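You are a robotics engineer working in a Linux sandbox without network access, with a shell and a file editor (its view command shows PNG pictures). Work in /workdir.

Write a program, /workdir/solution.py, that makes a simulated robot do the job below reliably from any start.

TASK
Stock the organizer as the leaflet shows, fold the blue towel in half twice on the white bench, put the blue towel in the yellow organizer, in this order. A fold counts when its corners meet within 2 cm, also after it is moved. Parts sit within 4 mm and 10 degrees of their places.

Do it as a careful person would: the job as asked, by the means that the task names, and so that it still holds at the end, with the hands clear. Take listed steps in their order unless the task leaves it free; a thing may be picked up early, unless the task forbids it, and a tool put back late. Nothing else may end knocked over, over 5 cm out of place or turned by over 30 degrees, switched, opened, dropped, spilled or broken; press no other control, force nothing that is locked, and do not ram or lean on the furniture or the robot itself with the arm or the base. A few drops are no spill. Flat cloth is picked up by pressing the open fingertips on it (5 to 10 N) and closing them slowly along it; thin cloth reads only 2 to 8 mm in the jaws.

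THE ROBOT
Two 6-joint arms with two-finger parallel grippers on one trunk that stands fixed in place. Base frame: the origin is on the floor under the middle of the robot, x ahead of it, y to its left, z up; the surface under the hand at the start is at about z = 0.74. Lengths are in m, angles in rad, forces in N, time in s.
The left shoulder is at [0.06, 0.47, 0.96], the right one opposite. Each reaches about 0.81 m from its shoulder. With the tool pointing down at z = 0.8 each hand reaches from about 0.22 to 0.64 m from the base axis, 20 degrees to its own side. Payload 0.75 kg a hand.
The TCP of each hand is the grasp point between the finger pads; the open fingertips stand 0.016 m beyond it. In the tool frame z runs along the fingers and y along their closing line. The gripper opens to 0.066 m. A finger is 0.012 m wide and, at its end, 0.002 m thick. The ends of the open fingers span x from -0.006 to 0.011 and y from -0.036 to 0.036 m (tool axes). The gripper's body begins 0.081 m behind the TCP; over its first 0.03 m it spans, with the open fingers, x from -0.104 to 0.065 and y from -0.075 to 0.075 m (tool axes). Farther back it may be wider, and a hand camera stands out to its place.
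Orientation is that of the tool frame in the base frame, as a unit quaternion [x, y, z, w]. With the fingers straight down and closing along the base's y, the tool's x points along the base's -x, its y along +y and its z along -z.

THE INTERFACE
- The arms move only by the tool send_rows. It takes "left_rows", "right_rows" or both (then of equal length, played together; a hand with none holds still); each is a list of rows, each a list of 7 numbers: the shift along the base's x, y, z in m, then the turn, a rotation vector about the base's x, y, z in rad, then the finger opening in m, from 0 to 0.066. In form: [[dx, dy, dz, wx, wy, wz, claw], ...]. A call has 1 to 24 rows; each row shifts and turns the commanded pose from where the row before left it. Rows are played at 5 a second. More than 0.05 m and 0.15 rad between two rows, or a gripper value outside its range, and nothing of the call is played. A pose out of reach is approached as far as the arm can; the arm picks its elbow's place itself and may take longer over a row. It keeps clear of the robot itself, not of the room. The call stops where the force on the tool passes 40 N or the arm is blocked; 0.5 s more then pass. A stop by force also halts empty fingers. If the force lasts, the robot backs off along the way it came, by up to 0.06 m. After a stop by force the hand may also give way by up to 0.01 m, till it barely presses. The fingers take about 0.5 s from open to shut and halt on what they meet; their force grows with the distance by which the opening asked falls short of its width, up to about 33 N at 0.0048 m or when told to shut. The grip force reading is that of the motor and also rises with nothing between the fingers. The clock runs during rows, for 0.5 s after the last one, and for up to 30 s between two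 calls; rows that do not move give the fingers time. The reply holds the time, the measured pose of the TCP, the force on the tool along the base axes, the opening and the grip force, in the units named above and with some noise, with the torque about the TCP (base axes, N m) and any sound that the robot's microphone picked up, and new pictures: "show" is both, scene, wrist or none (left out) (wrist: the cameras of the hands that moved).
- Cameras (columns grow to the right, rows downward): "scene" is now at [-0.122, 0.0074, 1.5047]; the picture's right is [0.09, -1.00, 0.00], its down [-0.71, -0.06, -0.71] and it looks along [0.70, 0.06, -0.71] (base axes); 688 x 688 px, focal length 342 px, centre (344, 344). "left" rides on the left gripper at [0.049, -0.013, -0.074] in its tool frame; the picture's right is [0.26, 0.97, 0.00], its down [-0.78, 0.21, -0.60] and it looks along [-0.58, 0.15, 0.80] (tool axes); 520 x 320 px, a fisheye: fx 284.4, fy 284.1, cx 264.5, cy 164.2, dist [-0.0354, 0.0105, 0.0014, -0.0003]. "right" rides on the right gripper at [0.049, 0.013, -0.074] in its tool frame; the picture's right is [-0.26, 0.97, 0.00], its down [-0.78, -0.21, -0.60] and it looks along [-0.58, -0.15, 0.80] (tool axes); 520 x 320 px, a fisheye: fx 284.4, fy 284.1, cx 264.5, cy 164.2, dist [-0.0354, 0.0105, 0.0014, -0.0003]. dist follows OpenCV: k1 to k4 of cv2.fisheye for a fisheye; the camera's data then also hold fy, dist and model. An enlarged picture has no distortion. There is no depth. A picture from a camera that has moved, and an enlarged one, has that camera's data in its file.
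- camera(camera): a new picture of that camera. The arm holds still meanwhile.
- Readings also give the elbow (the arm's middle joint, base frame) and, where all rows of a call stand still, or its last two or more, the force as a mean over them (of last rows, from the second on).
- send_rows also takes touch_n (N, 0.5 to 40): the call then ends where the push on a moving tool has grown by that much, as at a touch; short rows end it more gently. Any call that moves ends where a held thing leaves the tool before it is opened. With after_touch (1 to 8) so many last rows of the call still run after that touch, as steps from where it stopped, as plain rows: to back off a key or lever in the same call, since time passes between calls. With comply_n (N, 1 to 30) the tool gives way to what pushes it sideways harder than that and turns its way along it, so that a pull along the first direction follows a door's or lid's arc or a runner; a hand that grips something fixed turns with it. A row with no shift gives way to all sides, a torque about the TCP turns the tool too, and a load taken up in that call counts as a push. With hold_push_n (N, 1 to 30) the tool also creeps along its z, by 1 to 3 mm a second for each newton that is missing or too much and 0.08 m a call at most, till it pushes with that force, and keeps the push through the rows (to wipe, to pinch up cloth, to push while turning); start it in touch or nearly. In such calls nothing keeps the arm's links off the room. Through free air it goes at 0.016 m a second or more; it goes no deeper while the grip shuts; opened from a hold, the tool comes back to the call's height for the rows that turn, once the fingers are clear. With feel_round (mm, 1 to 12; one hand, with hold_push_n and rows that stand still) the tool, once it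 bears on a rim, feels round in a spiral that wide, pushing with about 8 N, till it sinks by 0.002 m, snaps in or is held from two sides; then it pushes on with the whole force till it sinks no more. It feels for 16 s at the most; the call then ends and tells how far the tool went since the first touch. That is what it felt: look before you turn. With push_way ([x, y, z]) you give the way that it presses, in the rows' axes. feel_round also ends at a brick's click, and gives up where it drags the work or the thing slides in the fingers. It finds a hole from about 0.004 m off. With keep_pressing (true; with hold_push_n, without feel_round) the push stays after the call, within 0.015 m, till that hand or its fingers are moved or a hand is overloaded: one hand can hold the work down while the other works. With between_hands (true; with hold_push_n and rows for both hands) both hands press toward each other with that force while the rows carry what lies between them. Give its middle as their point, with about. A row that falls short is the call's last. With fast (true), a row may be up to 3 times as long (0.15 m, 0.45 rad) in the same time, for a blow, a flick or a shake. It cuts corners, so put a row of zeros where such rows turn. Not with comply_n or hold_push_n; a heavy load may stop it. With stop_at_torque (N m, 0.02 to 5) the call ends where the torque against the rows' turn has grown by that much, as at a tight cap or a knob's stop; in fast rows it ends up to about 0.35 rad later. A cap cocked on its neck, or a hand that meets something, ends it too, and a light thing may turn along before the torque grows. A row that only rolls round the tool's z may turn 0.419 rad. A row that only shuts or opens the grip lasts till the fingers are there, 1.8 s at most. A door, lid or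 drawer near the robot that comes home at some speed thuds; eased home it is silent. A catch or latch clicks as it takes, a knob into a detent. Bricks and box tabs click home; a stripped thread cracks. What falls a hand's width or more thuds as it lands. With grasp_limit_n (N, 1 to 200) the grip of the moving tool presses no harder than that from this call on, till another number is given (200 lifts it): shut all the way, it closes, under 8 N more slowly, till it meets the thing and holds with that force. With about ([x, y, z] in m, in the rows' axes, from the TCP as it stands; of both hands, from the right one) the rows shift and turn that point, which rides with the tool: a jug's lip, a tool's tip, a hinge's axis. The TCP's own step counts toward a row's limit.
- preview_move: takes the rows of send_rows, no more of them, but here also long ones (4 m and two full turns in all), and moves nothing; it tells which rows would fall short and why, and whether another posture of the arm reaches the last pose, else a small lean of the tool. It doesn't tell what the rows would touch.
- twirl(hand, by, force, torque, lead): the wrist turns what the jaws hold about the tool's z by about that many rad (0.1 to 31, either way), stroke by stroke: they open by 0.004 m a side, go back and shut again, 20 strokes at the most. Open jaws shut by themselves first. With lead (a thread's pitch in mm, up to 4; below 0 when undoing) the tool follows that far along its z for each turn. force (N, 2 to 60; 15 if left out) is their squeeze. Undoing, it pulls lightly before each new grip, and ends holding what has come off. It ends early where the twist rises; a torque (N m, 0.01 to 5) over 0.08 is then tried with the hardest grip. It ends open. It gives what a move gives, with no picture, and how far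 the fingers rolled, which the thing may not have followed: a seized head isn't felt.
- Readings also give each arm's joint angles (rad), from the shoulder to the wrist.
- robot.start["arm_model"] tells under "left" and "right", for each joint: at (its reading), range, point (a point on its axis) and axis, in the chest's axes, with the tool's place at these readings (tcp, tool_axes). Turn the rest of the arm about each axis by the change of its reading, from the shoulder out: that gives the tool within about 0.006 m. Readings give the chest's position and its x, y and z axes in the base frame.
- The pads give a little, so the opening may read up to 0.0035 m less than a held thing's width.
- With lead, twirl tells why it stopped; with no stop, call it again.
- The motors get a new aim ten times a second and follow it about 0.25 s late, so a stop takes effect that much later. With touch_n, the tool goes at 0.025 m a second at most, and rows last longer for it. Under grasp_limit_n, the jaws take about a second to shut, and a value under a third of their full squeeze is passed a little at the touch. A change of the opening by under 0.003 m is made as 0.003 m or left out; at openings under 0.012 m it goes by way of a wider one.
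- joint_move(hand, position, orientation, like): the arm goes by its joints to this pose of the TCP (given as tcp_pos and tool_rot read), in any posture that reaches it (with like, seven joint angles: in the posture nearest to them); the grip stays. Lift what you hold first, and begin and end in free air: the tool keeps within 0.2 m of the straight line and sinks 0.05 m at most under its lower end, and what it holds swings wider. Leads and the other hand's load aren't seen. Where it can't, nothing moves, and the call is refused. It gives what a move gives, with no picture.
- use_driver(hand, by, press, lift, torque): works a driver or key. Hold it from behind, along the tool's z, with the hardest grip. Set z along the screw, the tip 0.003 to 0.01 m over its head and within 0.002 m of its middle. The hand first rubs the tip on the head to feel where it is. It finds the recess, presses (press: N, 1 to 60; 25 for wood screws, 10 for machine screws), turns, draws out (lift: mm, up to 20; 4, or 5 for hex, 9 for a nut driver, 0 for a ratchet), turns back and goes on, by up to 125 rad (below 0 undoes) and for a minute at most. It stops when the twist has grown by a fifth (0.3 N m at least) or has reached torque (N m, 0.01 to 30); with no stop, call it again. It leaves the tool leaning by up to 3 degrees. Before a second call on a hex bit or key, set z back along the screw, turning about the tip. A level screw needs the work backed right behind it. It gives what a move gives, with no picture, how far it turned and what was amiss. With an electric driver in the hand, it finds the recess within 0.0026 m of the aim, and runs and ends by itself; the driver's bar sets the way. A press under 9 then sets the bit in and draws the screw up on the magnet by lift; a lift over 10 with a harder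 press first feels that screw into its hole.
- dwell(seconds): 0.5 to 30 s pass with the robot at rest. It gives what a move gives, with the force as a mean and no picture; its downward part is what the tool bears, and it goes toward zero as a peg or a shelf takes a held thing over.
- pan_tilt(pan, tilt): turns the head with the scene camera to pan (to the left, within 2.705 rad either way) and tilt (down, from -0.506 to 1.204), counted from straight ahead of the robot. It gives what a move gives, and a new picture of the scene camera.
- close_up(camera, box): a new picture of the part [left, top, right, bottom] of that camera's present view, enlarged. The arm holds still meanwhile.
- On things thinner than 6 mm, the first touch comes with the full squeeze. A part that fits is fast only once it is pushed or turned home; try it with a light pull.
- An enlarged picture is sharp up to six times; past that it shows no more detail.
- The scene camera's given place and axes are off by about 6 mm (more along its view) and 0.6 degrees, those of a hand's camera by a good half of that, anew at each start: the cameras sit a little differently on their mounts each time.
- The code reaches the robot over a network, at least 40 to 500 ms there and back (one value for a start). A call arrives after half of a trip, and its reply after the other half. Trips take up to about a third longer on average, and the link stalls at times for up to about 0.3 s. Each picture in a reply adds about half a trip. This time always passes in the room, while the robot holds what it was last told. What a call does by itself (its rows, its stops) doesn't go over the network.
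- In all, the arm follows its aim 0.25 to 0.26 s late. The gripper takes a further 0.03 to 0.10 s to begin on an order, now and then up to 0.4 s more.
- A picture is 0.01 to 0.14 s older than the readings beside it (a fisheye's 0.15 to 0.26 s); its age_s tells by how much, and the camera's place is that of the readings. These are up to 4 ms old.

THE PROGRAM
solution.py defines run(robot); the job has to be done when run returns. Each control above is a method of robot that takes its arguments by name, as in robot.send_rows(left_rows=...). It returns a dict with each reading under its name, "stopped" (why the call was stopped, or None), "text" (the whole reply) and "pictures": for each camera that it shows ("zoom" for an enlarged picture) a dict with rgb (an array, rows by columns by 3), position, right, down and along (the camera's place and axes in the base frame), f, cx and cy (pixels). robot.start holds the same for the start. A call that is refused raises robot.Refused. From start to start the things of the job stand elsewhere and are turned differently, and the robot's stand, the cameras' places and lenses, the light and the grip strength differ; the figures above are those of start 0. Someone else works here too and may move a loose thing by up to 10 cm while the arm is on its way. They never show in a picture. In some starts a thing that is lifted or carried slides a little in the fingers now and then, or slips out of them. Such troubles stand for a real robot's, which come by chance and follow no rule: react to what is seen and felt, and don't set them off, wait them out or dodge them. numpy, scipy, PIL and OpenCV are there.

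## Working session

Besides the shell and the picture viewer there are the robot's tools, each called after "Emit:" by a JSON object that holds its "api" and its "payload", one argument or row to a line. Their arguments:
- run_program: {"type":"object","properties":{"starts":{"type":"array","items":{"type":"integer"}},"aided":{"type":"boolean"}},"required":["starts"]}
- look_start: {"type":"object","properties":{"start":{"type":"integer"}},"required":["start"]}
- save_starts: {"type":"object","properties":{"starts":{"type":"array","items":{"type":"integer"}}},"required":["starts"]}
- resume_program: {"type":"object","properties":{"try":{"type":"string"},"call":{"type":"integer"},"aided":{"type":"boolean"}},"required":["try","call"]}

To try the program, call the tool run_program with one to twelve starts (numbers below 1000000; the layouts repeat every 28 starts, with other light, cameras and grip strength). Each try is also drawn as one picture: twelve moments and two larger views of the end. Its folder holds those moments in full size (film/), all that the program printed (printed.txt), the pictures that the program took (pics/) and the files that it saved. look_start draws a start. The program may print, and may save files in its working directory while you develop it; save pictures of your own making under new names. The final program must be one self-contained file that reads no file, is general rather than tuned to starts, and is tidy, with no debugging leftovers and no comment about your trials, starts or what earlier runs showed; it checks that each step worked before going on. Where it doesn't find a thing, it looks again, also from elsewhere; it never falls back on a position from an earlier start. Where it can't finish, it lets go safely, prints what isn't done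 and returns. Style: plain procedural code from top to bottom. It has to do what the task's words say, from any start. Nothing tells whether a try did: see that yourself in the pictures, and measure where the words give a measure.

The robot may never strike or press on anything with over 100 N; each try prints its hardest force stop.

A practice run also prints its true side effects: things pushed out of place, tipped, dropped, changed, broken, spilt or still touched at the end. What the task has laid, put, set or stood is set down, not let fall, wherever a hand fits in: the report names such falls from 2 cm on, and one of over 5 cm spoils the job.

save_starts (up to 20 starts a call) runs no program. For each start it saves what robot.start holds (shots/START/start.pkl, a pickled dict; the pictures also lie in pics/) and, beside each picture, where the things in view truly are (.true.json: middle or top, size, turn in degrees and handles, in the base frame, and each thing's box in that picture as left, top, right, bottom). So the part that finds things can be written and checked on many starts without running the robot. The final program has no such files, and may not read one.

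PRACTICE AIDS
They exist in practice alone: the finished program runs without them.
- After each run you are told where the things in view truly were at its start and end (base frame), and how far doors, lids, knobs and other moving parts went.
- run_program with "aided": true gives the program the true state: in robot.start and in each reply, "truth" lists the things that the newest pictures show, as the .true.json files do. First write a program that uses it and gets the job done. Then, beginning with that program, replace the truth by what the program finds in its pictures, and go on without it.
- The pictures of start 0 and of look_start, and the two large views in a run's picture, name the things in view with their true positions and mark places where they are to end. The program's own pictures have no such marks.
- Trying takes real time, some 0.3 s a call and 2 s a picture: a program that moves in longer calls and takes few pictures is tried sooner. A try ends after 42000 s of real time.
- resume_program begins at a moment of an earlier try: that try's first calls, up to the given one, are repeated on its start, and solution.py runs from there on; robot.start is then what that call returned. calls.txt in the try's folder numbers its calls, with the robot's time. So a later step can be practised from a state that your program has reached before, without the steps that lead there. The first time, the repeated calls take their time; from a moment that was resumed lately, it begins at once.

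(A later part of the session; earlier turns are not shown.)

View /workdir/view/a.png

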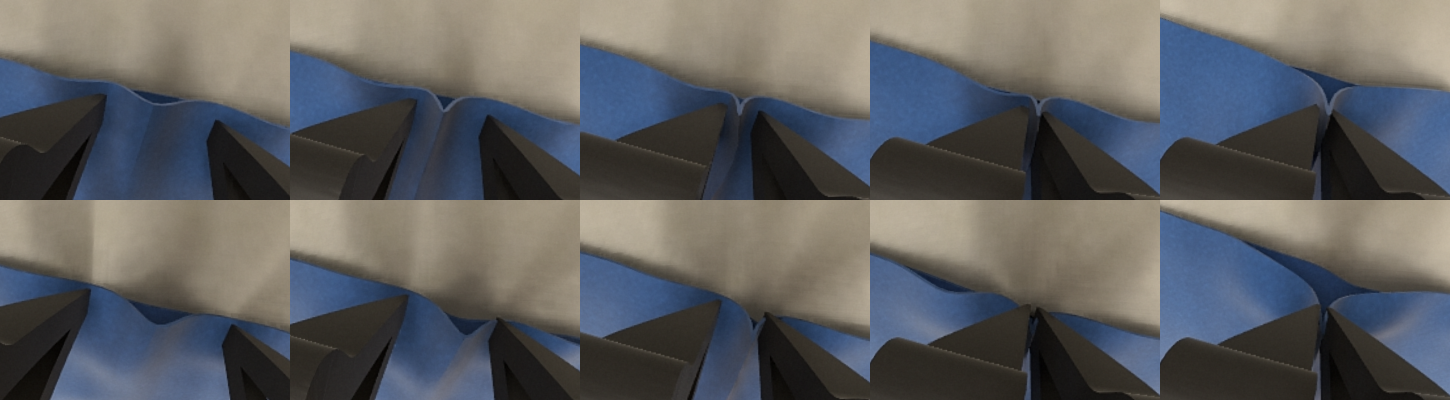

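```bash
cd /workdir; ls dev; wc -l dev/p*.py dev/y_mid.py dev/x_*.py; cat dev/b.sh
```

```text
an1.py
an2.py
an3.py
an4.py
an5.py
an6.py
an7.py
an8.py
b.sh
base.py
c1.py
c2.py
c3.py
c4.py
c5.py
cal0.py
cal1.py
chain.py
cloth.py
copt.py
crop.py
cz.py
e1.py
e10.py
e11.py
e12.py
e13.py
e14.py
e15.py
e16.py
e17.py
e18.py
e19.py
e2.py
e20.py
e21.py
e22.py
e23.py
e24.py
e25.py
e27.py
e28.py
e29.py
e3.py
e30.py
e31.py
e32.py
e33.py
e34.py
e4.py
e5.py
e6.py
e7.py
e8.py
e9.py
jit.py
kin0.py
kv.py
lib.py
mm.py
mock.py
mont.py
motion.py
mv.py
old
old_p5_026.py
old_p5_054.py
old_p6_045.py
old_p6_048.py
old_p6_052.py
old_p6_053.py
old_p6_054.py
p1_core.py
p2_see.py
p3_stock.py
p4_slide.py
p5_towel.py
p6_fold.py
pm.py
queue.json
s1.py
sc.py
sheet0.py
show.py
t1.py
t12.py
t14.py
t18.py
t22.py
t24.py
t25.py
t26.py
t_push.py
tops.py
tv.py
two.sh
tx1.py
tx2.py
tx3.py
v1.py
v10.py
v11.py
v2.py
v3.py
v30.py
v4.py
v5.py
v6.py
v7.py
v8.py
v9.py
wv.py
x_dev.py
x_resume.py
x_towel.py
y_grips.py
y_hem.py
y_mid.py
y_nip2.py
y_scoop.py
   482 dev/p1_core.py
   372 dev/p2_see.py
   497 dev/p3_stock.py
   133 dev/p4_slide.py
   566 dev/p5_towel.py
   335 dev/p6_fold.py
     8 dev/pm.py
    73 dev/y_mid.py
    65 dev/x_dev.py
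    29 dev/x_resume.py
    31 dev/x_towel.py
  2591 total
#!/bin/bash
# b.sh expfile... : build solution.py from the parts + dev helpers + experiment
cd /workdir; cat dev/p[0-8]_*.py dev/x_*.py > solution.py; for f in "$@"; do cat dev/$f >> solution.py; done
```

```bash
cd /workdir; cat dev/p5_towel.py
```

```text
# ---------------------------------------------------------------- seeing the towel

CLOTH = BENCH + 0.002
SIDES = np.array([0.297, 0.333])
TOWEL = {'middle': np.array([0.5, 0.3]), 'missed': []}


def is_blue(rgb):
    colour = cv2.GaussianBlur(rgb.astype(np.float32), (0, 0), 0.7)
    return (colour[..., 2] > 1.25 * colour[..., 0] + 4) & (colour[..., 2] > 1.05 * colour[..., 1])


def area_of(outline):
    return cross(outline, np.roll(outline, -1, 0)).sum() / 2


def centre_of(outline):
    ahead = np.roll(outline, -1, 0)
    return cross(outline, ahead) @ (outline + ahead) / (6 * area_of(outline))


def towel_outline(camera):
    """The outline of the towel on the bench, counterclockwise in steps of 2 mm."""
    grid = level_grid((0.55, 0.2), 0.68, 0.001, CLOTH)[260:-300]
    blue = is_blue(sample(camera, grid)) & (grid[..., :2] @ TOP['inward'][1] > TOP['edges'][1])
    blue = cv2.morphologyEx(blue.astype(np.uint8), cv2.MORPH_CLOSE, np.ones((3, 3)))
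    contours = cv2.findContours(blue, cv2.RETR_EXTERNAL, cv2.CHAIN_APPROX_NONE)[0]
    contour = max(contours, key=cv2.contourArea, default=None)
    if contour is None or cv2.contourArea(contour) < 4000:
        return None
    points = grid[contour[:, 0, 1], contour[:, 0, 0], :2]
    points = (np.roll(points, 1, 0) + points + np.roll(points, -1, 0)) / 3
    if area_of(points) < 0:
        points = points[::-1]
    along = np.r_[0, np.cumsum(norm(np.diff(points, axis=0)))]
    return np.column_stack([np.interp(np.arange(0, along[-1], 0.002), along, points[:, k]) for k in (0, 1)])


def outline_corners(outline):
    """The points of the outline that can be taken between the fingers, with how much each is like a true corner."""
    ahead, behind = np.roll(outline, -14, 0) - outline, np.roll(outline, 14, 0) - outline
    angles = np.arctan2(cross(ahead, behind), (ahead * behind).sum(1)) % (2 * np.pi)
    found = []
    for index in np.argsort(angles):
        if angles[index] > 2.45:
            break
        if any(norm(outline[index] - other['point']) < 0.04 for other in found):
            continue
        straight = []
        for way in (1, -1):
            side = outline[(index + way * np.arange(2, 160)) % len(outline)]
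            lengths = [n for n in range(8, 158, 6) if np.abs(cross(side[:n] - side[0], unit(side[n] - side[0]))).max() < 0.004]
            straight.append(0.002 * max(lengths, default=4))
        square = np.exp(-((angles[index] - np.pi / 2) / 0.6) ** 2)
        found.append({'point': outline[index], 'inward': unit(unit(ahead[index]) + unit(behind[index])),
                      'angle': angles[index], 'straight': straight,
                      'quality': square * (0.4 + 0.3 * sum(min(length / 0.15, 1) for length in straight))})
    return found


def near_corners(outline):
    """The right and the left corner on the side of the robot, with their middle lines squared to the edge between them."""
    corners = outline_corners(outline)
    pair = {hand: dict(min(corners, key=lambda corner: corner['point'] @ [1, -SIDE[hand]])) for hand in ARM}
    edge = bearing(pair['left']['point'] - pair['right']['point'])
    for hand, corner in pair.items():
        corner['inward'] = heading(edge - np.pi / 2 - SIDE[hand] * np.pi / 4)
    return pair


def edge_length(pair):
    return norm(pair['left']['point'] - pair['right']['point'])


def frame_of(pair):
    """The ways along the edge between two corners, from right to left, and away from the robot."""
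    along = unit(pair['left']['point'] - pair['right']['point'])
    return along, np.array([along[1], -along[0]])


def box_of(outline):
    """The smallest box round an outline: its middle, its long and short side and the long one's heading."""
    middle, (a, b), angle = cv2.minAreaRect(outline.astype(np.float32))
    return np.array(middle), max(a, b), min(a, b), np.radians(angle) + np.pi / 2 * (b > a)


def look_at_towel(robot):
    """The towel's outline in the scene camera's view."""
    stand_aside(robot)
    middle = at(TOWEL['middle'], CLOTH)
    for half in (0.25, 0.36, 0.6, 0.3):
        camera = scene_zoom(robot, middle, half)
        outline = towel_outline(camera)
        if outline is not None:
            middle = at(centre_of(outline), CLOTH)
            pixels = project(camera, np.column_stack([outline, np.full(len(outline), CLOTH)]))
            if pixels.min() > 4 and (pixels.max(0) < np.subtract(camera['rgb'].shape[1::-1], 5)).all():
                TOWEL['middle'] = middle[:2]
                TOWEL['camera'] = camera  #dev
                learn_offset(outline)  #dev
                return outline
    raise GiveUp('the towel is not to be seen')


def corner_in(camera, corner, within=0.025):
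    """Where a camera shows this corner, or None."""
    grid = level_grid(corner['point'], within + 0.007, 0.0005, CLOTH)
    blue = cv2.morphologyEx(is_blue(sample(camera, grid)).astype(np.uint8), cv2.MORPH_OPEN, np.ones((3, 3)))
    shifts = grid[blue > 0, :2] - corner['point']
    if len(shifts) < 200:
        return None
    depth = shifts @ corner['inward'] + 0.3 * np.abs(cross(shifts, corner['inward']))
    shift = shifts[depth < depth.min() + 0.001].mean(0)
    return corner['point'] + shift if norm(shift) < within else None


# ---------------------------------------------------------------- handling cloth

BODY_CORNERS = np.array([np.add(middle, np.multiply(half, (x, y, 1))) for middle, half in BODY for x in (-1, 1) for y in (-1, 1)])


def reaching(hand, point, yaw, lean=0, pitch=0, toward=None, most=1.2, tip=None):
    """The pose with the fingertips at a point that leans so much, or more or less toward a heading as the reach asks for. Or None."""
    toward = bearing(point - SHOULDER[hand]) if toward is None else toward
    more = np.arange(-max(lean, 0), most, 0.02)
    axes = rot_z(toward) @ rot_y(-more) @ rot_z(-toward) @ rot_y(pitch) @ tool(yaw, lean)
    positions = point - np.einsum('nij,nj->ni', axes, low_tip(axes) if tip is None else tip + 0 * axes[:, 0])
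    fine = reaches(hand, positions, axes) & reaches(hand, positions - 0.008 * UP, axes)
    fine &= positions[:, 2] + (axes[:, 2] @ BODY_CORNERS.T).min(1) > BENCH + 0.006
    best = np.argmin(np.abs(more) + 25 * strain(hand, positions, axes) + 10 * ~fine)
    return (positions[best], axes[best]) if fine.any() else None


def level_tips(hand, point, yaw, lean=0, most=0.8):
    """As reaching, with both fingertips at the same height."""
    outward = heading(yaw) @ (point - SHOULDER[hand])[:2] > 0
    return reaching(hand, point, yaw, lean, 0, yaw if outward else yaw + np.pi, most - lean if outward else min(most, 0.5))


def effort(hand, pose):
    return np.arccos(min(-pose[1][2, 2], 1)) + 15 * strain(hand, *pose)


def rolled(pose, yaw, angle):
    """The pose turned about its fingertips so that the finger to the left of the heading yaw stands higher."""
    axes = rot(angle * at(heading(yaw), 0)) @ pose[1]
    return pose[0] + (pose[1] - axes) @ low_tip(axes), axes


def tips(hand):
    return point_of(hand, ARM[hand]['tip'])


def holds_cloth(hand):
    return 'tip' in ARM[hand] and ARM[hand]['width'] > 0.0008


def follow_on(robot, paths, **options):
    """Follows the paths to their ends, also where the joints' friction is read as a force and stops the call."""
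    count, done = max(map(len, paths.values())), 0
    paths = {hand: [tcp(hand)] + path + path[-1:] * (count - len(path)) for hand, path in paths.items()}
    for _ in range(3):
        reply = follow(robot, {hand: path[done + 1:] for hand, path in paths.items()}, **options)
        if not reply['stopped']:
            break
        done = min(np.argmin(sum(norm([pose[0] for pose in path] - tcp(hand)[0]) for hand, path in paths.items())), count - 1)
    return reply


def hover(robot, grips, show='wrist'):
    """Brings each hand's open fingertips over the pose of its grip. Returns the hands' cameras."""
    paths = {}
    for hand, grip in grips.items():
        (position, axes), path = grip['pose'], [tcp(hand)]
        if norm((path[0][0] - position)[:2]) > 0.05:
            path += line(hand, path[-1], (at(position, 0.89) - 0.03 * axes[:, 2] * [1, 1, 0], axes), 0.048)
        paths[hand] = path[1:] + line(hand, path[-1], (position + 0.035 * UP, axes), 0.048)
        ARM[hand]['grip'] = grip['opening']
    if not show:
        return follow_on(robot, paths)
    pictures = follow_on(robot, paths, show=show)['pictures']
    return {hand: hand_camera(pictures[hand], hand, ARM[hand]['read'], ARM[hand]['error']) if hand in pictures
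            else hand_view(robot, hand) for hand in grips}


def press_down(robot, grips):
    """Sets the fingertips down from just over their poses, making up for where the joints' friction leaves them."""
    poses = {hand: grip['pose'] for hand, grip in grips.items()}
    follow(robot, {hand: line(hand, tcp(hand), (position + 0.01 * UP, axes), 0.02) for hand, (position, axes) in poses.items()})
    depths = {hand: np.interp(norm(tcp(hand)[0] - SHOULDER[hand]), [0.35, 0.55], [0.004, 0.007]) for hand in grips}
    follow(robot, {hand: line(hand, tcp(hand), (position - at(0.5 * (tcp(hand)[0] - position), depths[hand]), axes), 0.007)
                   for hand, (position, axes) in poses.items()})
    for hand, grip in grips.items():
        ARM[hand].update(tip=low_tip(grip['pose'][1]), yaw=grip['yaw'], lean=grip.get('lean', 0), pitch=0)
    log('    down', *[(mm(tcp(hand)[0] - p), mm(turn_between(a, tcp(hand)[1]))) for hand, (p, a) in poses.items()])


def rub(robot, goals, push, step=0.007):
    """Moves each hand's fingers slowly to an opening while their tips press and drift by a shift."""
    start = {hand: ARM[hand]['grip'] for hand in goals}
    shares = np.linspace(0, 1, int(max(abs(opening - start[hand]) for hand, (opening, _) in goals.items()) / step) + 2)
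    for _ in range(2):
        shares = np.r_[shares[0], shares[0], shares, 1]
        reply = send(robot, {hand: [(share * at(drift, 0), DOWN) for share in shares] for hand, (_, drift) in goals.items()},
                     {hand: start[hand] + (opening - start[hand]) * shares[1:] for hand, (opening, _) in goals.items()},
                     hold_push_n=push, push_way=[0, 0, -1])
        if not reply['stopped']:
            break
        done = min((ARM[hand]['width'] - start[hand]) / (opening - start[hand]) for hand, (opening, _) in goals.items())
        shares = np.unique(np.r_[shares[shares > done], 1])
    for hand, (opening, _) in goals.items():
        ARM[hand]['slack'][1], ARM[hand]['grip'] = 1, opening


def raise_tips(robot, hands, height):
    follow_on(robot, {hand: line(hand, tcp(hand), (tcp(hand)[0] + (BENCH + height - tips(hand)[2]) * UP, tcp(hand)[1]), 0.012)
                      for hand in hands})


def leave_cloth(robot, hands):
    raise_tips(robot, hands, max(tips(hand)[2] for hand in hands) - BENCH + 0.045)
    for hand in hands:
        del ARM[hand]['tip']


def let_go(robot, hands, opening=0.03):
    send(robot, {hand: [ARM[hand]['read']] * 3 for hand in hands}, {hand: [0.012, opening] for hand in hands})
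    leave_cloth(robot, hands)


def close_on_cloth(robot, grips, push=7, step=0.007):
    """Presses the open fingertips down and closes them slowly. Tells whether all of them hold cloth, and else lets go."""
    press_down(robot, grips)
    rub(robot, {hand: (0, grip['drift']) for hand, grip in grips.items()}, push, step)
    raise_tips(robot, grips, 0.014)
    log('    closed', *[(hand, ARM[hand]['width'], nearest_true(tips(hand))) for hand in grips])
    if all(map(holds_cloth, grips)):
        return True
    let_go(robot, list(grips))
    return False


def grip_yaw(hand, corner, turn, across=False):
    """The yaw for taking a corner that is then turned by so much, closing along its middle line or across it. Or None."""
    point, options = at(corner['point'] + (0.024 if across else 0.008) * corner['inward'], CLOTH), []
    outward = bearing(point - SHOULDER[hand])
    for skew in (0, 0.25, -0.25) + (0.5, -0.5) * across:
        for half in (0, np.pi):
            yaw = outward + wrap(bearing(corner['inward']) + np.pi / 2 * (not across) + skew + half - outward)
            pose = level_tips(hand, point, yaw, most=0.8 if across else 0.5)
            twist = max(abs(yaw - outward), abs(yaw + turn - outward))
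            if pose is not None and twist < 2.6:
                options.append((effort(hand, pose) + abs(skew) + 0.1 * twist, yaw))
    return min(options, default=(0, None))[1]


def can_take(hand, corner, turn):
    return (room_at(corner['point']) > 0.01 and organizer_gap(corner['point']) > 0.035
            and any(grip_yaw(hand, corner, turn, across) is not None for across in (False, True)))


def nip(robot, hand, corner, turn):
    """Takes a corner by its tip, with one finger on the cloth and the other pressed on the bench just outside it."""
    corner, yaw = dict(corner), grip_yaw(hand, corner, turn)
    if yaw is None:
        return False
    side = np.sign(heading(yaw + np.pi / 2) @ corner['inward'])
    for bite in (0.026, 0.03):
        middle = bite * corner['inward'] - (bite + 0.01) / 2 * side * heading(yaw + np.pi / 2)
        pose = level_tips(hand, at(corner['point'] + middle, CLOTH), yaw, most=0.56)
        grip = {'pose': pose, 'yaw': yaw, 'opening': bite + 0.01, 'drift': (0, 0)}
        seen = None if pose is None else corner_in(hover(robot, {hand: grip})[hand], corner)
        if seen is None:
            log('   nip: not seen', hand, pose is None)
            break
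        log('   nip', hand, 'seen', mm(seen - corner['point']), 'effort %.2f' % effort(hand, pose), nearest_true(at(seen, CLOTH)))
        grip['pose'] = rolled((pose[0] + at(seen - corner['point'], 0), pose[1]), yaw, 0.05 * side)
        ARM[hand]['inner'] = side
        if close_on_cloth(robot, {hand: grip}, step=0.013):
            return True
        corner['point'] = seen
    return False


def pinch(robot, hand, corner, turn, inset=0.026):
    """Takes a corner with a finger on either side of it."""
    yaw = grip_yaw(hand, corner, turn, across=True)
    pose = None if yaw is None else level_tips(hand, at(corner['point'] + inset * corner['inward'], CLOTH), yaw)
    if pose is None:
        return False
    log('   pinch', hand, 'effort %.2f' % effort(hand, pose), nearest_true(at(corner['point'], CLOTH)))
    grips, ARM[hand]['inner'] = {hand: {'pose': pose, 'yaw': yaw, 'opening': OPEN, 'drift': (0, 0)}}, 0
    return corner_in(hover(robot, grips)[hand], corner) is not None and close_on_cloth(robot, grips, step=0.013)


def take_corner(robot, hand, corner, turn):
    if nip(robot, hand, corner, turn) or pinch(robot, hand, corner, turn) or pinch(robot, hand, corner, turn, 0.036):
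        return True
    TOWEL['missed'].append(corner['point'])
    return False


def cloth_path(hand, points):
    """The poses that bring the holding fingertips to these points (x, y, z, yaw, lean, pitch), as far as they reach."""
    path = [tcp(hand)]
    for point in np.array(points):
        pose = reaching(hand, point[:3], *point[3:], tip=ARM[hand]['tip'])
        if pose is None: log('    OUT OF REACH', hand, point)  #dev
        path.append(pose or path[-1])
    return path[1:]


def lead_cloth(robot, ways, step=0.03):
    """Leads the held cloth through each hand's points (x, y, z, yaw and maybe lean and pitch). Tells whether all of them still hold it."""
    starts = {hand: [*tips(hand), ARM[hand]['yaw'], ARM[hand]['lean'], ARM[hand]['pitch']] for hand in ways}
    ways = {hand: np.array([starts[hand]] + [[*point, *starts[hand][len(point):]] for point in way]) for hand, way in ways.items()}
    lengths = np.max([norm(np.diff(way, axis=0) * [1, 1, 1, 0.2, 0.2, 0.2]) for way in ways.values()], axis=0)
    along = np.r_[0, np.cumsum(lengths + 1e-6)]
    shares, paths = np.linspace(0, along[-1], int(along[-1] / step) + 2)[1:], {}
    for hand, way in ways.items():
        paths[hand] = cloth_path(hand, np.column_stack([np.interp(shares, along, column) for column in way.T]))
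        ARM[hand]['yaw'], ARM[hand]['lean'], ARM[hand]['pitch'] = way[-1, 3:]
    follow_on(robot, paths)
    return all(map(holds_cloth, ways))


def smooth_out(robot, hands):
    """Sets the held corners down where they are and lets go, stroking those that are held by their tips outward."""
    for _ in range(2):
        if max(abs(tips(hand)[2] - CLOTH - 0.004) for hand in hands) > 0.003:
            lead_cloth(robot, {hand: [[*tips(hand)[:2], CLOTH + 0.004, ARM[hand]['yaw']]] for hand in hands}, 0.012)
    send(robot, {hand: [ARM[hand]['read']] * 2 for hand in hands}, {hand: [0.009] for hand in hands})
    ends = {hand: tips(hand)[:2] - 0.017 * ARM[hand]['inner'] * heading(ARM[hand]['yaw'] + np.pi / 2) for hand in hands}
    lead_cloth(robot, {hand: [[*end, CLOTH + z, ARM[hand]['yaw']] for z in (0.003, -0.003)] for hand, end in ends.items()}, 0.007)
    let_go(robot, hands, 0.016)


def shove(robot, point, end, turn, level=CLOTH):
    """Presses the open fingertips on the towel and slides and turns it with them. Tells whether a hand reaches."""
    shares = np.linspace(0, 1, int(max(norm(end - point) / 0.02, abs(turn) / 0.1)) + 2)

    def path(hand, yaw, shares):
        return [level_tips(hand, at(point + share * (end - point), level), yaw + share * turn) for share in shares]

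    options = []
    for hand in ARM:
        for yaw in bearing((point + end) / 2 - SHOULDER[hand][:2]) - turn / 2 + np.linspace(-1.2, 1.2, 9):
            poses = path(hand, yaw, np.linspace(0, 1, 7))
            if all(pose is not None for pose in poses):
                options.append((max(effort(hand, pose) for pose in poses), hand, yaw))
    if not options:
        return False
    _, hand, yaw = min(options)
    poses = [pose for pose in path(hand, yaw, shares) if pose is not None]
    grips = {hand: {'pose': (poses[0][0] + 0.002 * UP, poses[0][1]), 'yaw': yaw, 'opening': OPEN}}
    hover(robot, grips)
    press_down(robot, grips)
    lower = min(tips(hand)[2] - level - 0.002, 0.01) * UP
    follow(robot, {hand: [(position + lower, axes) for position, axes in poses[:1] + poses]}, hold_push_n=14, push_way=[0, 0, -1])
    log('   shoved', hand, mm(tcp(hand)[0] - poses[-1][0]), mm(turn_between(poses[-1][1], tcp(hand)[1])), ARM[hand]['force'])
    leave_cloth(robot, [hand])
    TOWEL['middle'] = end
    return True


# ---------------------------------------------------------------- pulling the towel open

def room_at(points):
    """How far points are inside the free part of the bench."""
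    return np.min([bench_margin(points), organizer_gap(points), leaflet_gap(points)], axis=0)


def within_reach(hand, points):
    return (0.2 < norm(points - SHOULDER[hand][:2])) & (norm(points - SHOULDER[hand][:2]) < 0.655)


def worth_trying(outline):
    """The outline's corners, those counting less where a grip has failed."""
    return [dict(corner, quality=corner['quality'] * 0.2 ** sum(norm(corner['point'] - point) < 0.03 for point in TOWEL['missed']))
            for corner in outline_corners(outline)]


def trail(body, way, lengths):
    """A flat thing is dragged by a point, its middle lying at body from there. Returns its turn and its travel."""
    arm = 1.2 * norm(body)
    before = wrap(bearing(-body) - way)
    after = 2 * np.arctan(np.tan(before / 2) * np.exp(-lengths / arm))
    return after - before, lengths + arm * np.log(np.cos(before / 2) ** 2 / np.cos(after / 2) ** 2)


def possible_drags(hand, hull, centre, corner):
    """For each drag by this corner that the room allows: its end, the towel's turn and the towel's travel."""
    point, lengths, drags = corner['point'], np.arange(0.04, 0.5, 0.025), []
    least = min(room_at(hull).min() - 0.02, 0.0)
    for way in bearing(point - centre) + np.radians(np.arange(-90, 91, 10)):
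        turns, travels = trail(centre - point, way, lengths)
        ends = point + lengths[:, None] * heading(way)
        hulls = ends[:, None] + (hull - point) @ np.swapaxes(rot_z(turns), 1, 2)[:, :2, :2]
        fine = (room_at(hulls).min(1) > least) & (room_at(ends) > 0.035) & within_reach(hand, ends) & (organizer_gap(ends) > 0.055)
        for k in range(np.argmin(np.r_[fine, False])):
            drags.append({'hand': hand, 'corner': corner, 'end': ends[k], 'turn': turns[k], 'travel': travels[k],
                          'way': way, 'hull': hulls[k], 'body': centre - point})
    return drags


def carried(drag, points):
    return drag['end'] + (points - drag['corner']['point']) @ rot_z(drag['turn'])[:2, :2].T


def plan_drag(outline, history):
    """The drag that pulls out the most cloth or brings a corner to the right hand, also counting the next one. Or None."""
    hull = cv2.approxPolyDP(cv2.convexHull(outline.astype(np.float32)), 0.006, True)[:, 0].astype(float)
    centre, corners = centre_of(outline), worth_trying(outline)
    for corner in corners:
        out = unit(corner['point'] - centre)
        corner['short'] = max(norm(SIDES) - np.ptp(hull @ out), 0)
        corner['fresh'] = 1 / (1 + 3 * sum(weight * max(out @ way, 0) ** 4 for way, weight in history))

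    def gain(drag):
        corner, right = drag['corner'], SHOULDER['right'][:2]
        spread = min(drag['travel'], 1.6 * corner['short'] + 0.02, 0.28)
        handed = ramp(norm(drag['end'] - right), 0.68, 0.6) - ramp(norm(corner['point'] - right), 0.68, 0.6)
        return corner['quality'] * corner['fresh'] * (spread + 0.25 * max(handed, 0)) * (1 - 0.25 * abs(drag['turn']))

    best = (0, None)
    for corner in corners:
        hand = next((hand for hand in ARM if can_take(hand, corner, 0)), None)
        drags = sorted(possible_drags(hand, hull, centre, corner) if hand else [], key=lambda drag: -gain(drag))
        for drag in drags[:6] + drags[6::12]:
            later = [0]
            for other in corners:
                moved = dict(other, point=carried(drag, other['point']))
                if other is not corner and other['quality'] > 0.25 and within_reach('left', moved['point']) and room_at(moved['point']) > 0.01:
                    later += map(gain, possible_drags('left', drag['hull'], carried(drag, centre), moved))
            score = gain(drag) + 0.3 * max(later) + 0.1 * min(room_at(drag['hull']).min(), 0)
            if score > best[0]:
                best = (score, drag)
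    return best[1]


def drag_towel(robot, drag):
    hand, corner = drag['hand'], drag['corner']
    if not take_corner(robot, hand, corner, drag['turn']):
        return False
    start, way = tips(hand)[:2], []
    length = norm(drag['end'] - start)
    for gone in np.linspace(0, length, 8)[1:]:
        way.append([*(start + gone * unit(drag['end'] - start)), CLOTH + min(0.014, 0.004 + 0.2 * (length - gone)),
                    ARM[hand]['yaw'] + trail(drag['body'], drag['way'], gone)[0]])
    lead_cloth(robot, {hand: way})
    smooth_out(robot, [hand])
    TOWEL['middle'] = carried(drag, corner['point'] + drag['body'])
    return True


def fold_corner():
    """Where the towel's near right corner is to lie for folding."""
    x = max(TOP['edges'][0] + 0.04, 0.3)
    return np.array([x, max(organizer_corners()[:, 1].max() + 0.04, np.interp(x, [0.3, 0.4], [0.01, -0.04]))])


def hang_out(robot, hand):
    """Lifts the towel by the one hand that holds it till it hangs free, and draws it out on the bench."""
    (x, y), start, yaw = fold_corner(), tips(hand)[:2], wrap(ARM[hand]['yaw'])
    first, last = ((x + 0.1, y + 0.05), (x + 0.12, y + 0.42)) if hand == 'left' else ((x + 0.04, y + 0.17), (x + 0.16, y + 0.06))
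    first, last, ARM[hand]['yaw'] = np.array(first), np.array(last), yaw
    end = -0.5 * SIDE[hand] + np.clip(yaw + 0.5 * SIDE[hand], -1.2, 1.2)
    ARM[hand]['lean'] = 0
    lead_cloth(robot, {hand: [[*start, max(tips(hand)[2], BENCH + 0.12), yaw], [*first, BENCH + 0.45, end]]}, 0.04)
    robot.dwell(seconds=1)
    lead_cloth(robot, {hand: [[*(first + share * (last - first)), BENCH + z, end]
                              for share, z in ((0.12, 0.39), (0.45, 0.24), (0.85, 0.08), (1, 0.02))]})
    smooth_out(robot, [hand])
    TOWEL['middle'] = (first + last) / 2


def shake_out(robot, outline):
    """Hangs a tangled towel from one point, which leaves a true corner lying free at its other end."""
    corners = sorted(worth_trying(outline), key=lambda corner: -corner['quality'])
    corner = next((corner for corner in corners if corner['quality'] > 0.2 and can_take('left', corner, 0)), None)
    if corner is not None and take_corner(robot, 'left', corner, 0):
        return hang_out(robot, 'left')
    inside = outline[::10] + 0.03 * unit(centre_of(outline) - outline[::10])
    for hand in ARM:
        for point in inside[np.argsort(-room_at(inside))]:
            yaw = bearing(point - SHOULDER[hand][:2])
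            pose = level_tips(hand, at(point, CLOTH + 0.003), yaw)
            if pose is not None and room_at(point) > 0.02 and all(norm(point - missed) > 0.03 for missed in TOWEL['missed']):
                grips, ARM[hand]['inner'] = {hand: {'pose': pose, 'yaw': yaw, 'opening': OPEN, 'drift': (0, 0)}}, 0
                hover(robot, grips)
                TOWEL['missed'].append(point)
                return close_on_cloth(robot, grips, step=0.013) and hang_out(robot, hand)
    raise GiveUp('the towel lies out of reach')


def turn_for(pair):
    return wrap(np.pi / 2 - bearing(pair['left']['point'] - pair['right']['point']))


def best_pair(outline):
    """The two corners, one for each hand, that most likely are the ends of one edge. Returns that likelihood too."""
    corners, best = worth_trying(outline), (0, None)
    for pair in ({'right': right, 'left': left} for right in corners for left in corners if left is not right):
        edge, turn = bearing(pair['left']['point'] - pair['right']['point']), turn_for(pair)
        angles = np.array([wrap(edge - bearing(pair['right']['inward'])), wrap(bearing(pair['left']['inward']) - edge - np.pi)])
        square = np.exp(-np.sum(((angles * np.sign(angles.sum()) - np.pi / 4) / 0.55) ** 2))
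        score = (np.sqrt(pair['left']['quality'] * pair['right']['quality']) * (0.25 + 0.75 * square) * (1 - 0.1 * abs(turn))
                 * ramp(edge_length(pair), 0.18, 0.27) * ramp(edge_length(pair), 0.36, 0.34))
        if score > best[0] and abs(turn) < 1.9 and all(can_take(hand, pair[hand], turn) for hand in ARM):
            best = (score, pair)
    return best


def lead_edge(robot, stations, width, y, step=0.03):
    """Carries the edge held by both hands through stations (x, z over the bench), square to the robot, so wide and about y."""
    edge = tips('left') - tips('right')
    start = np.r_[(tips('left') + tips('right')) / 2, norm(edge), wrap(bearing(edge) - np.pi / 2)]
    goals = np.array([[x, y, BENCH + z, width, 0] for x, z in stations])
    states = np.vstack([np.linspace(start, goals[0], 7)[1:], goals[1:]])
    return lead_cloth(robot, {hand: [[*(state[:2] + SIDE[hand] * state[3] / 2 * heading(state[4] + np.pi / 2)), state[2],
                                      ARM[hand]['yaw'] + state[4] - start[4]] for state in states] for hand in ARM}, step)


def hang_and_swing(robot, width, length, end, way):
    """Lifts the held edge till the towel hangs free, so long, and swings its end out ahead or back,
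    so that it lands flat with its middle at a point. Tells whether both hands still hold it."""
    lead_cloth(robot, {hand: [[*tips(hand)[:2], BENCH + 0.08, ARM[hand]['yaw']]] for hand in ARM})
    if not all(map(holds_cloth, ARM)) or not lead_edge(robot, [(end[0] - 0.125 * way, length + 0.05)], width, end[1], 0.04):
        return False
    note(robot.dwell(seconds=3))
    peek(robot, 'hang', at_=at(end - [0.125 * way, 0], 0.92), half=0.24)
    shifts = np.array([[0.06, 0, 0], [0.12, 0, 0], [0.06, 0, -0.04], [0.01, 0, -0.12], [-0.03, 0, -0.18]]) * [way, 1, 1]
    follow(robot, {hand: cloth_path(hand, [[*(tips(hand) + shift), ARM[hand]['yaw'], ARM[hand]['lean'], 0] for shift in shifts])
                   for hand in ARM}, fast=True)
    TOWEL['middle'] = end - [0.15 * way, 0]
    return all(map(holds_cloth, ARM))


def lay_rest(robot, lying):
    """Lays what still hangs down behind the part that lies, and lets go."""
    for hand in ARM:
        if 'tip' in ARM[hand] and not holds_cloth(hand):
            let_go(robot, [hand])
    hands = [hand for hand in ARM if 'tip' in ARM[hand]]
    if len(hands) == 1:
        stand_aside(robot)
        hang_out(robot, hands[0])
    elif hands:
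        x = min((fold_corner()[0] if lying is None else lying['right']['point'][0]) + 0.19, 0.6)
        lead_cloth(robot, {hand: [[x + more, tips(hand)[1], BENCH + z, ARM[hand]['yaw']] for more, z in ((-0.03, 0.08), (0, 0.02))]
                           for hand in hands})
        let_go(robot, hands)


def spread_towel(robot, pair):
    """Hangs the towel from two corners and lays it down, so that its other two lie flat in front of the robot."""
    if not take_corner(robot, 'right', pair['right'], turn_for(pair)):
        return False
    if not take_corner(robot, 'left', pair['left'], turn_for(pair)):
        smooth_out(robot, ['right'])
        return False
    width = np.clip(norm(tips('left') - tips('right')) - 0.004, 0.24, 0.3)
    lay_rest(robot, hang_and_lay(robot, width, 0.3 if width > 0.285 else 0.315, fold_corner()[1] + 0.02 + width / 2))
    return True
```

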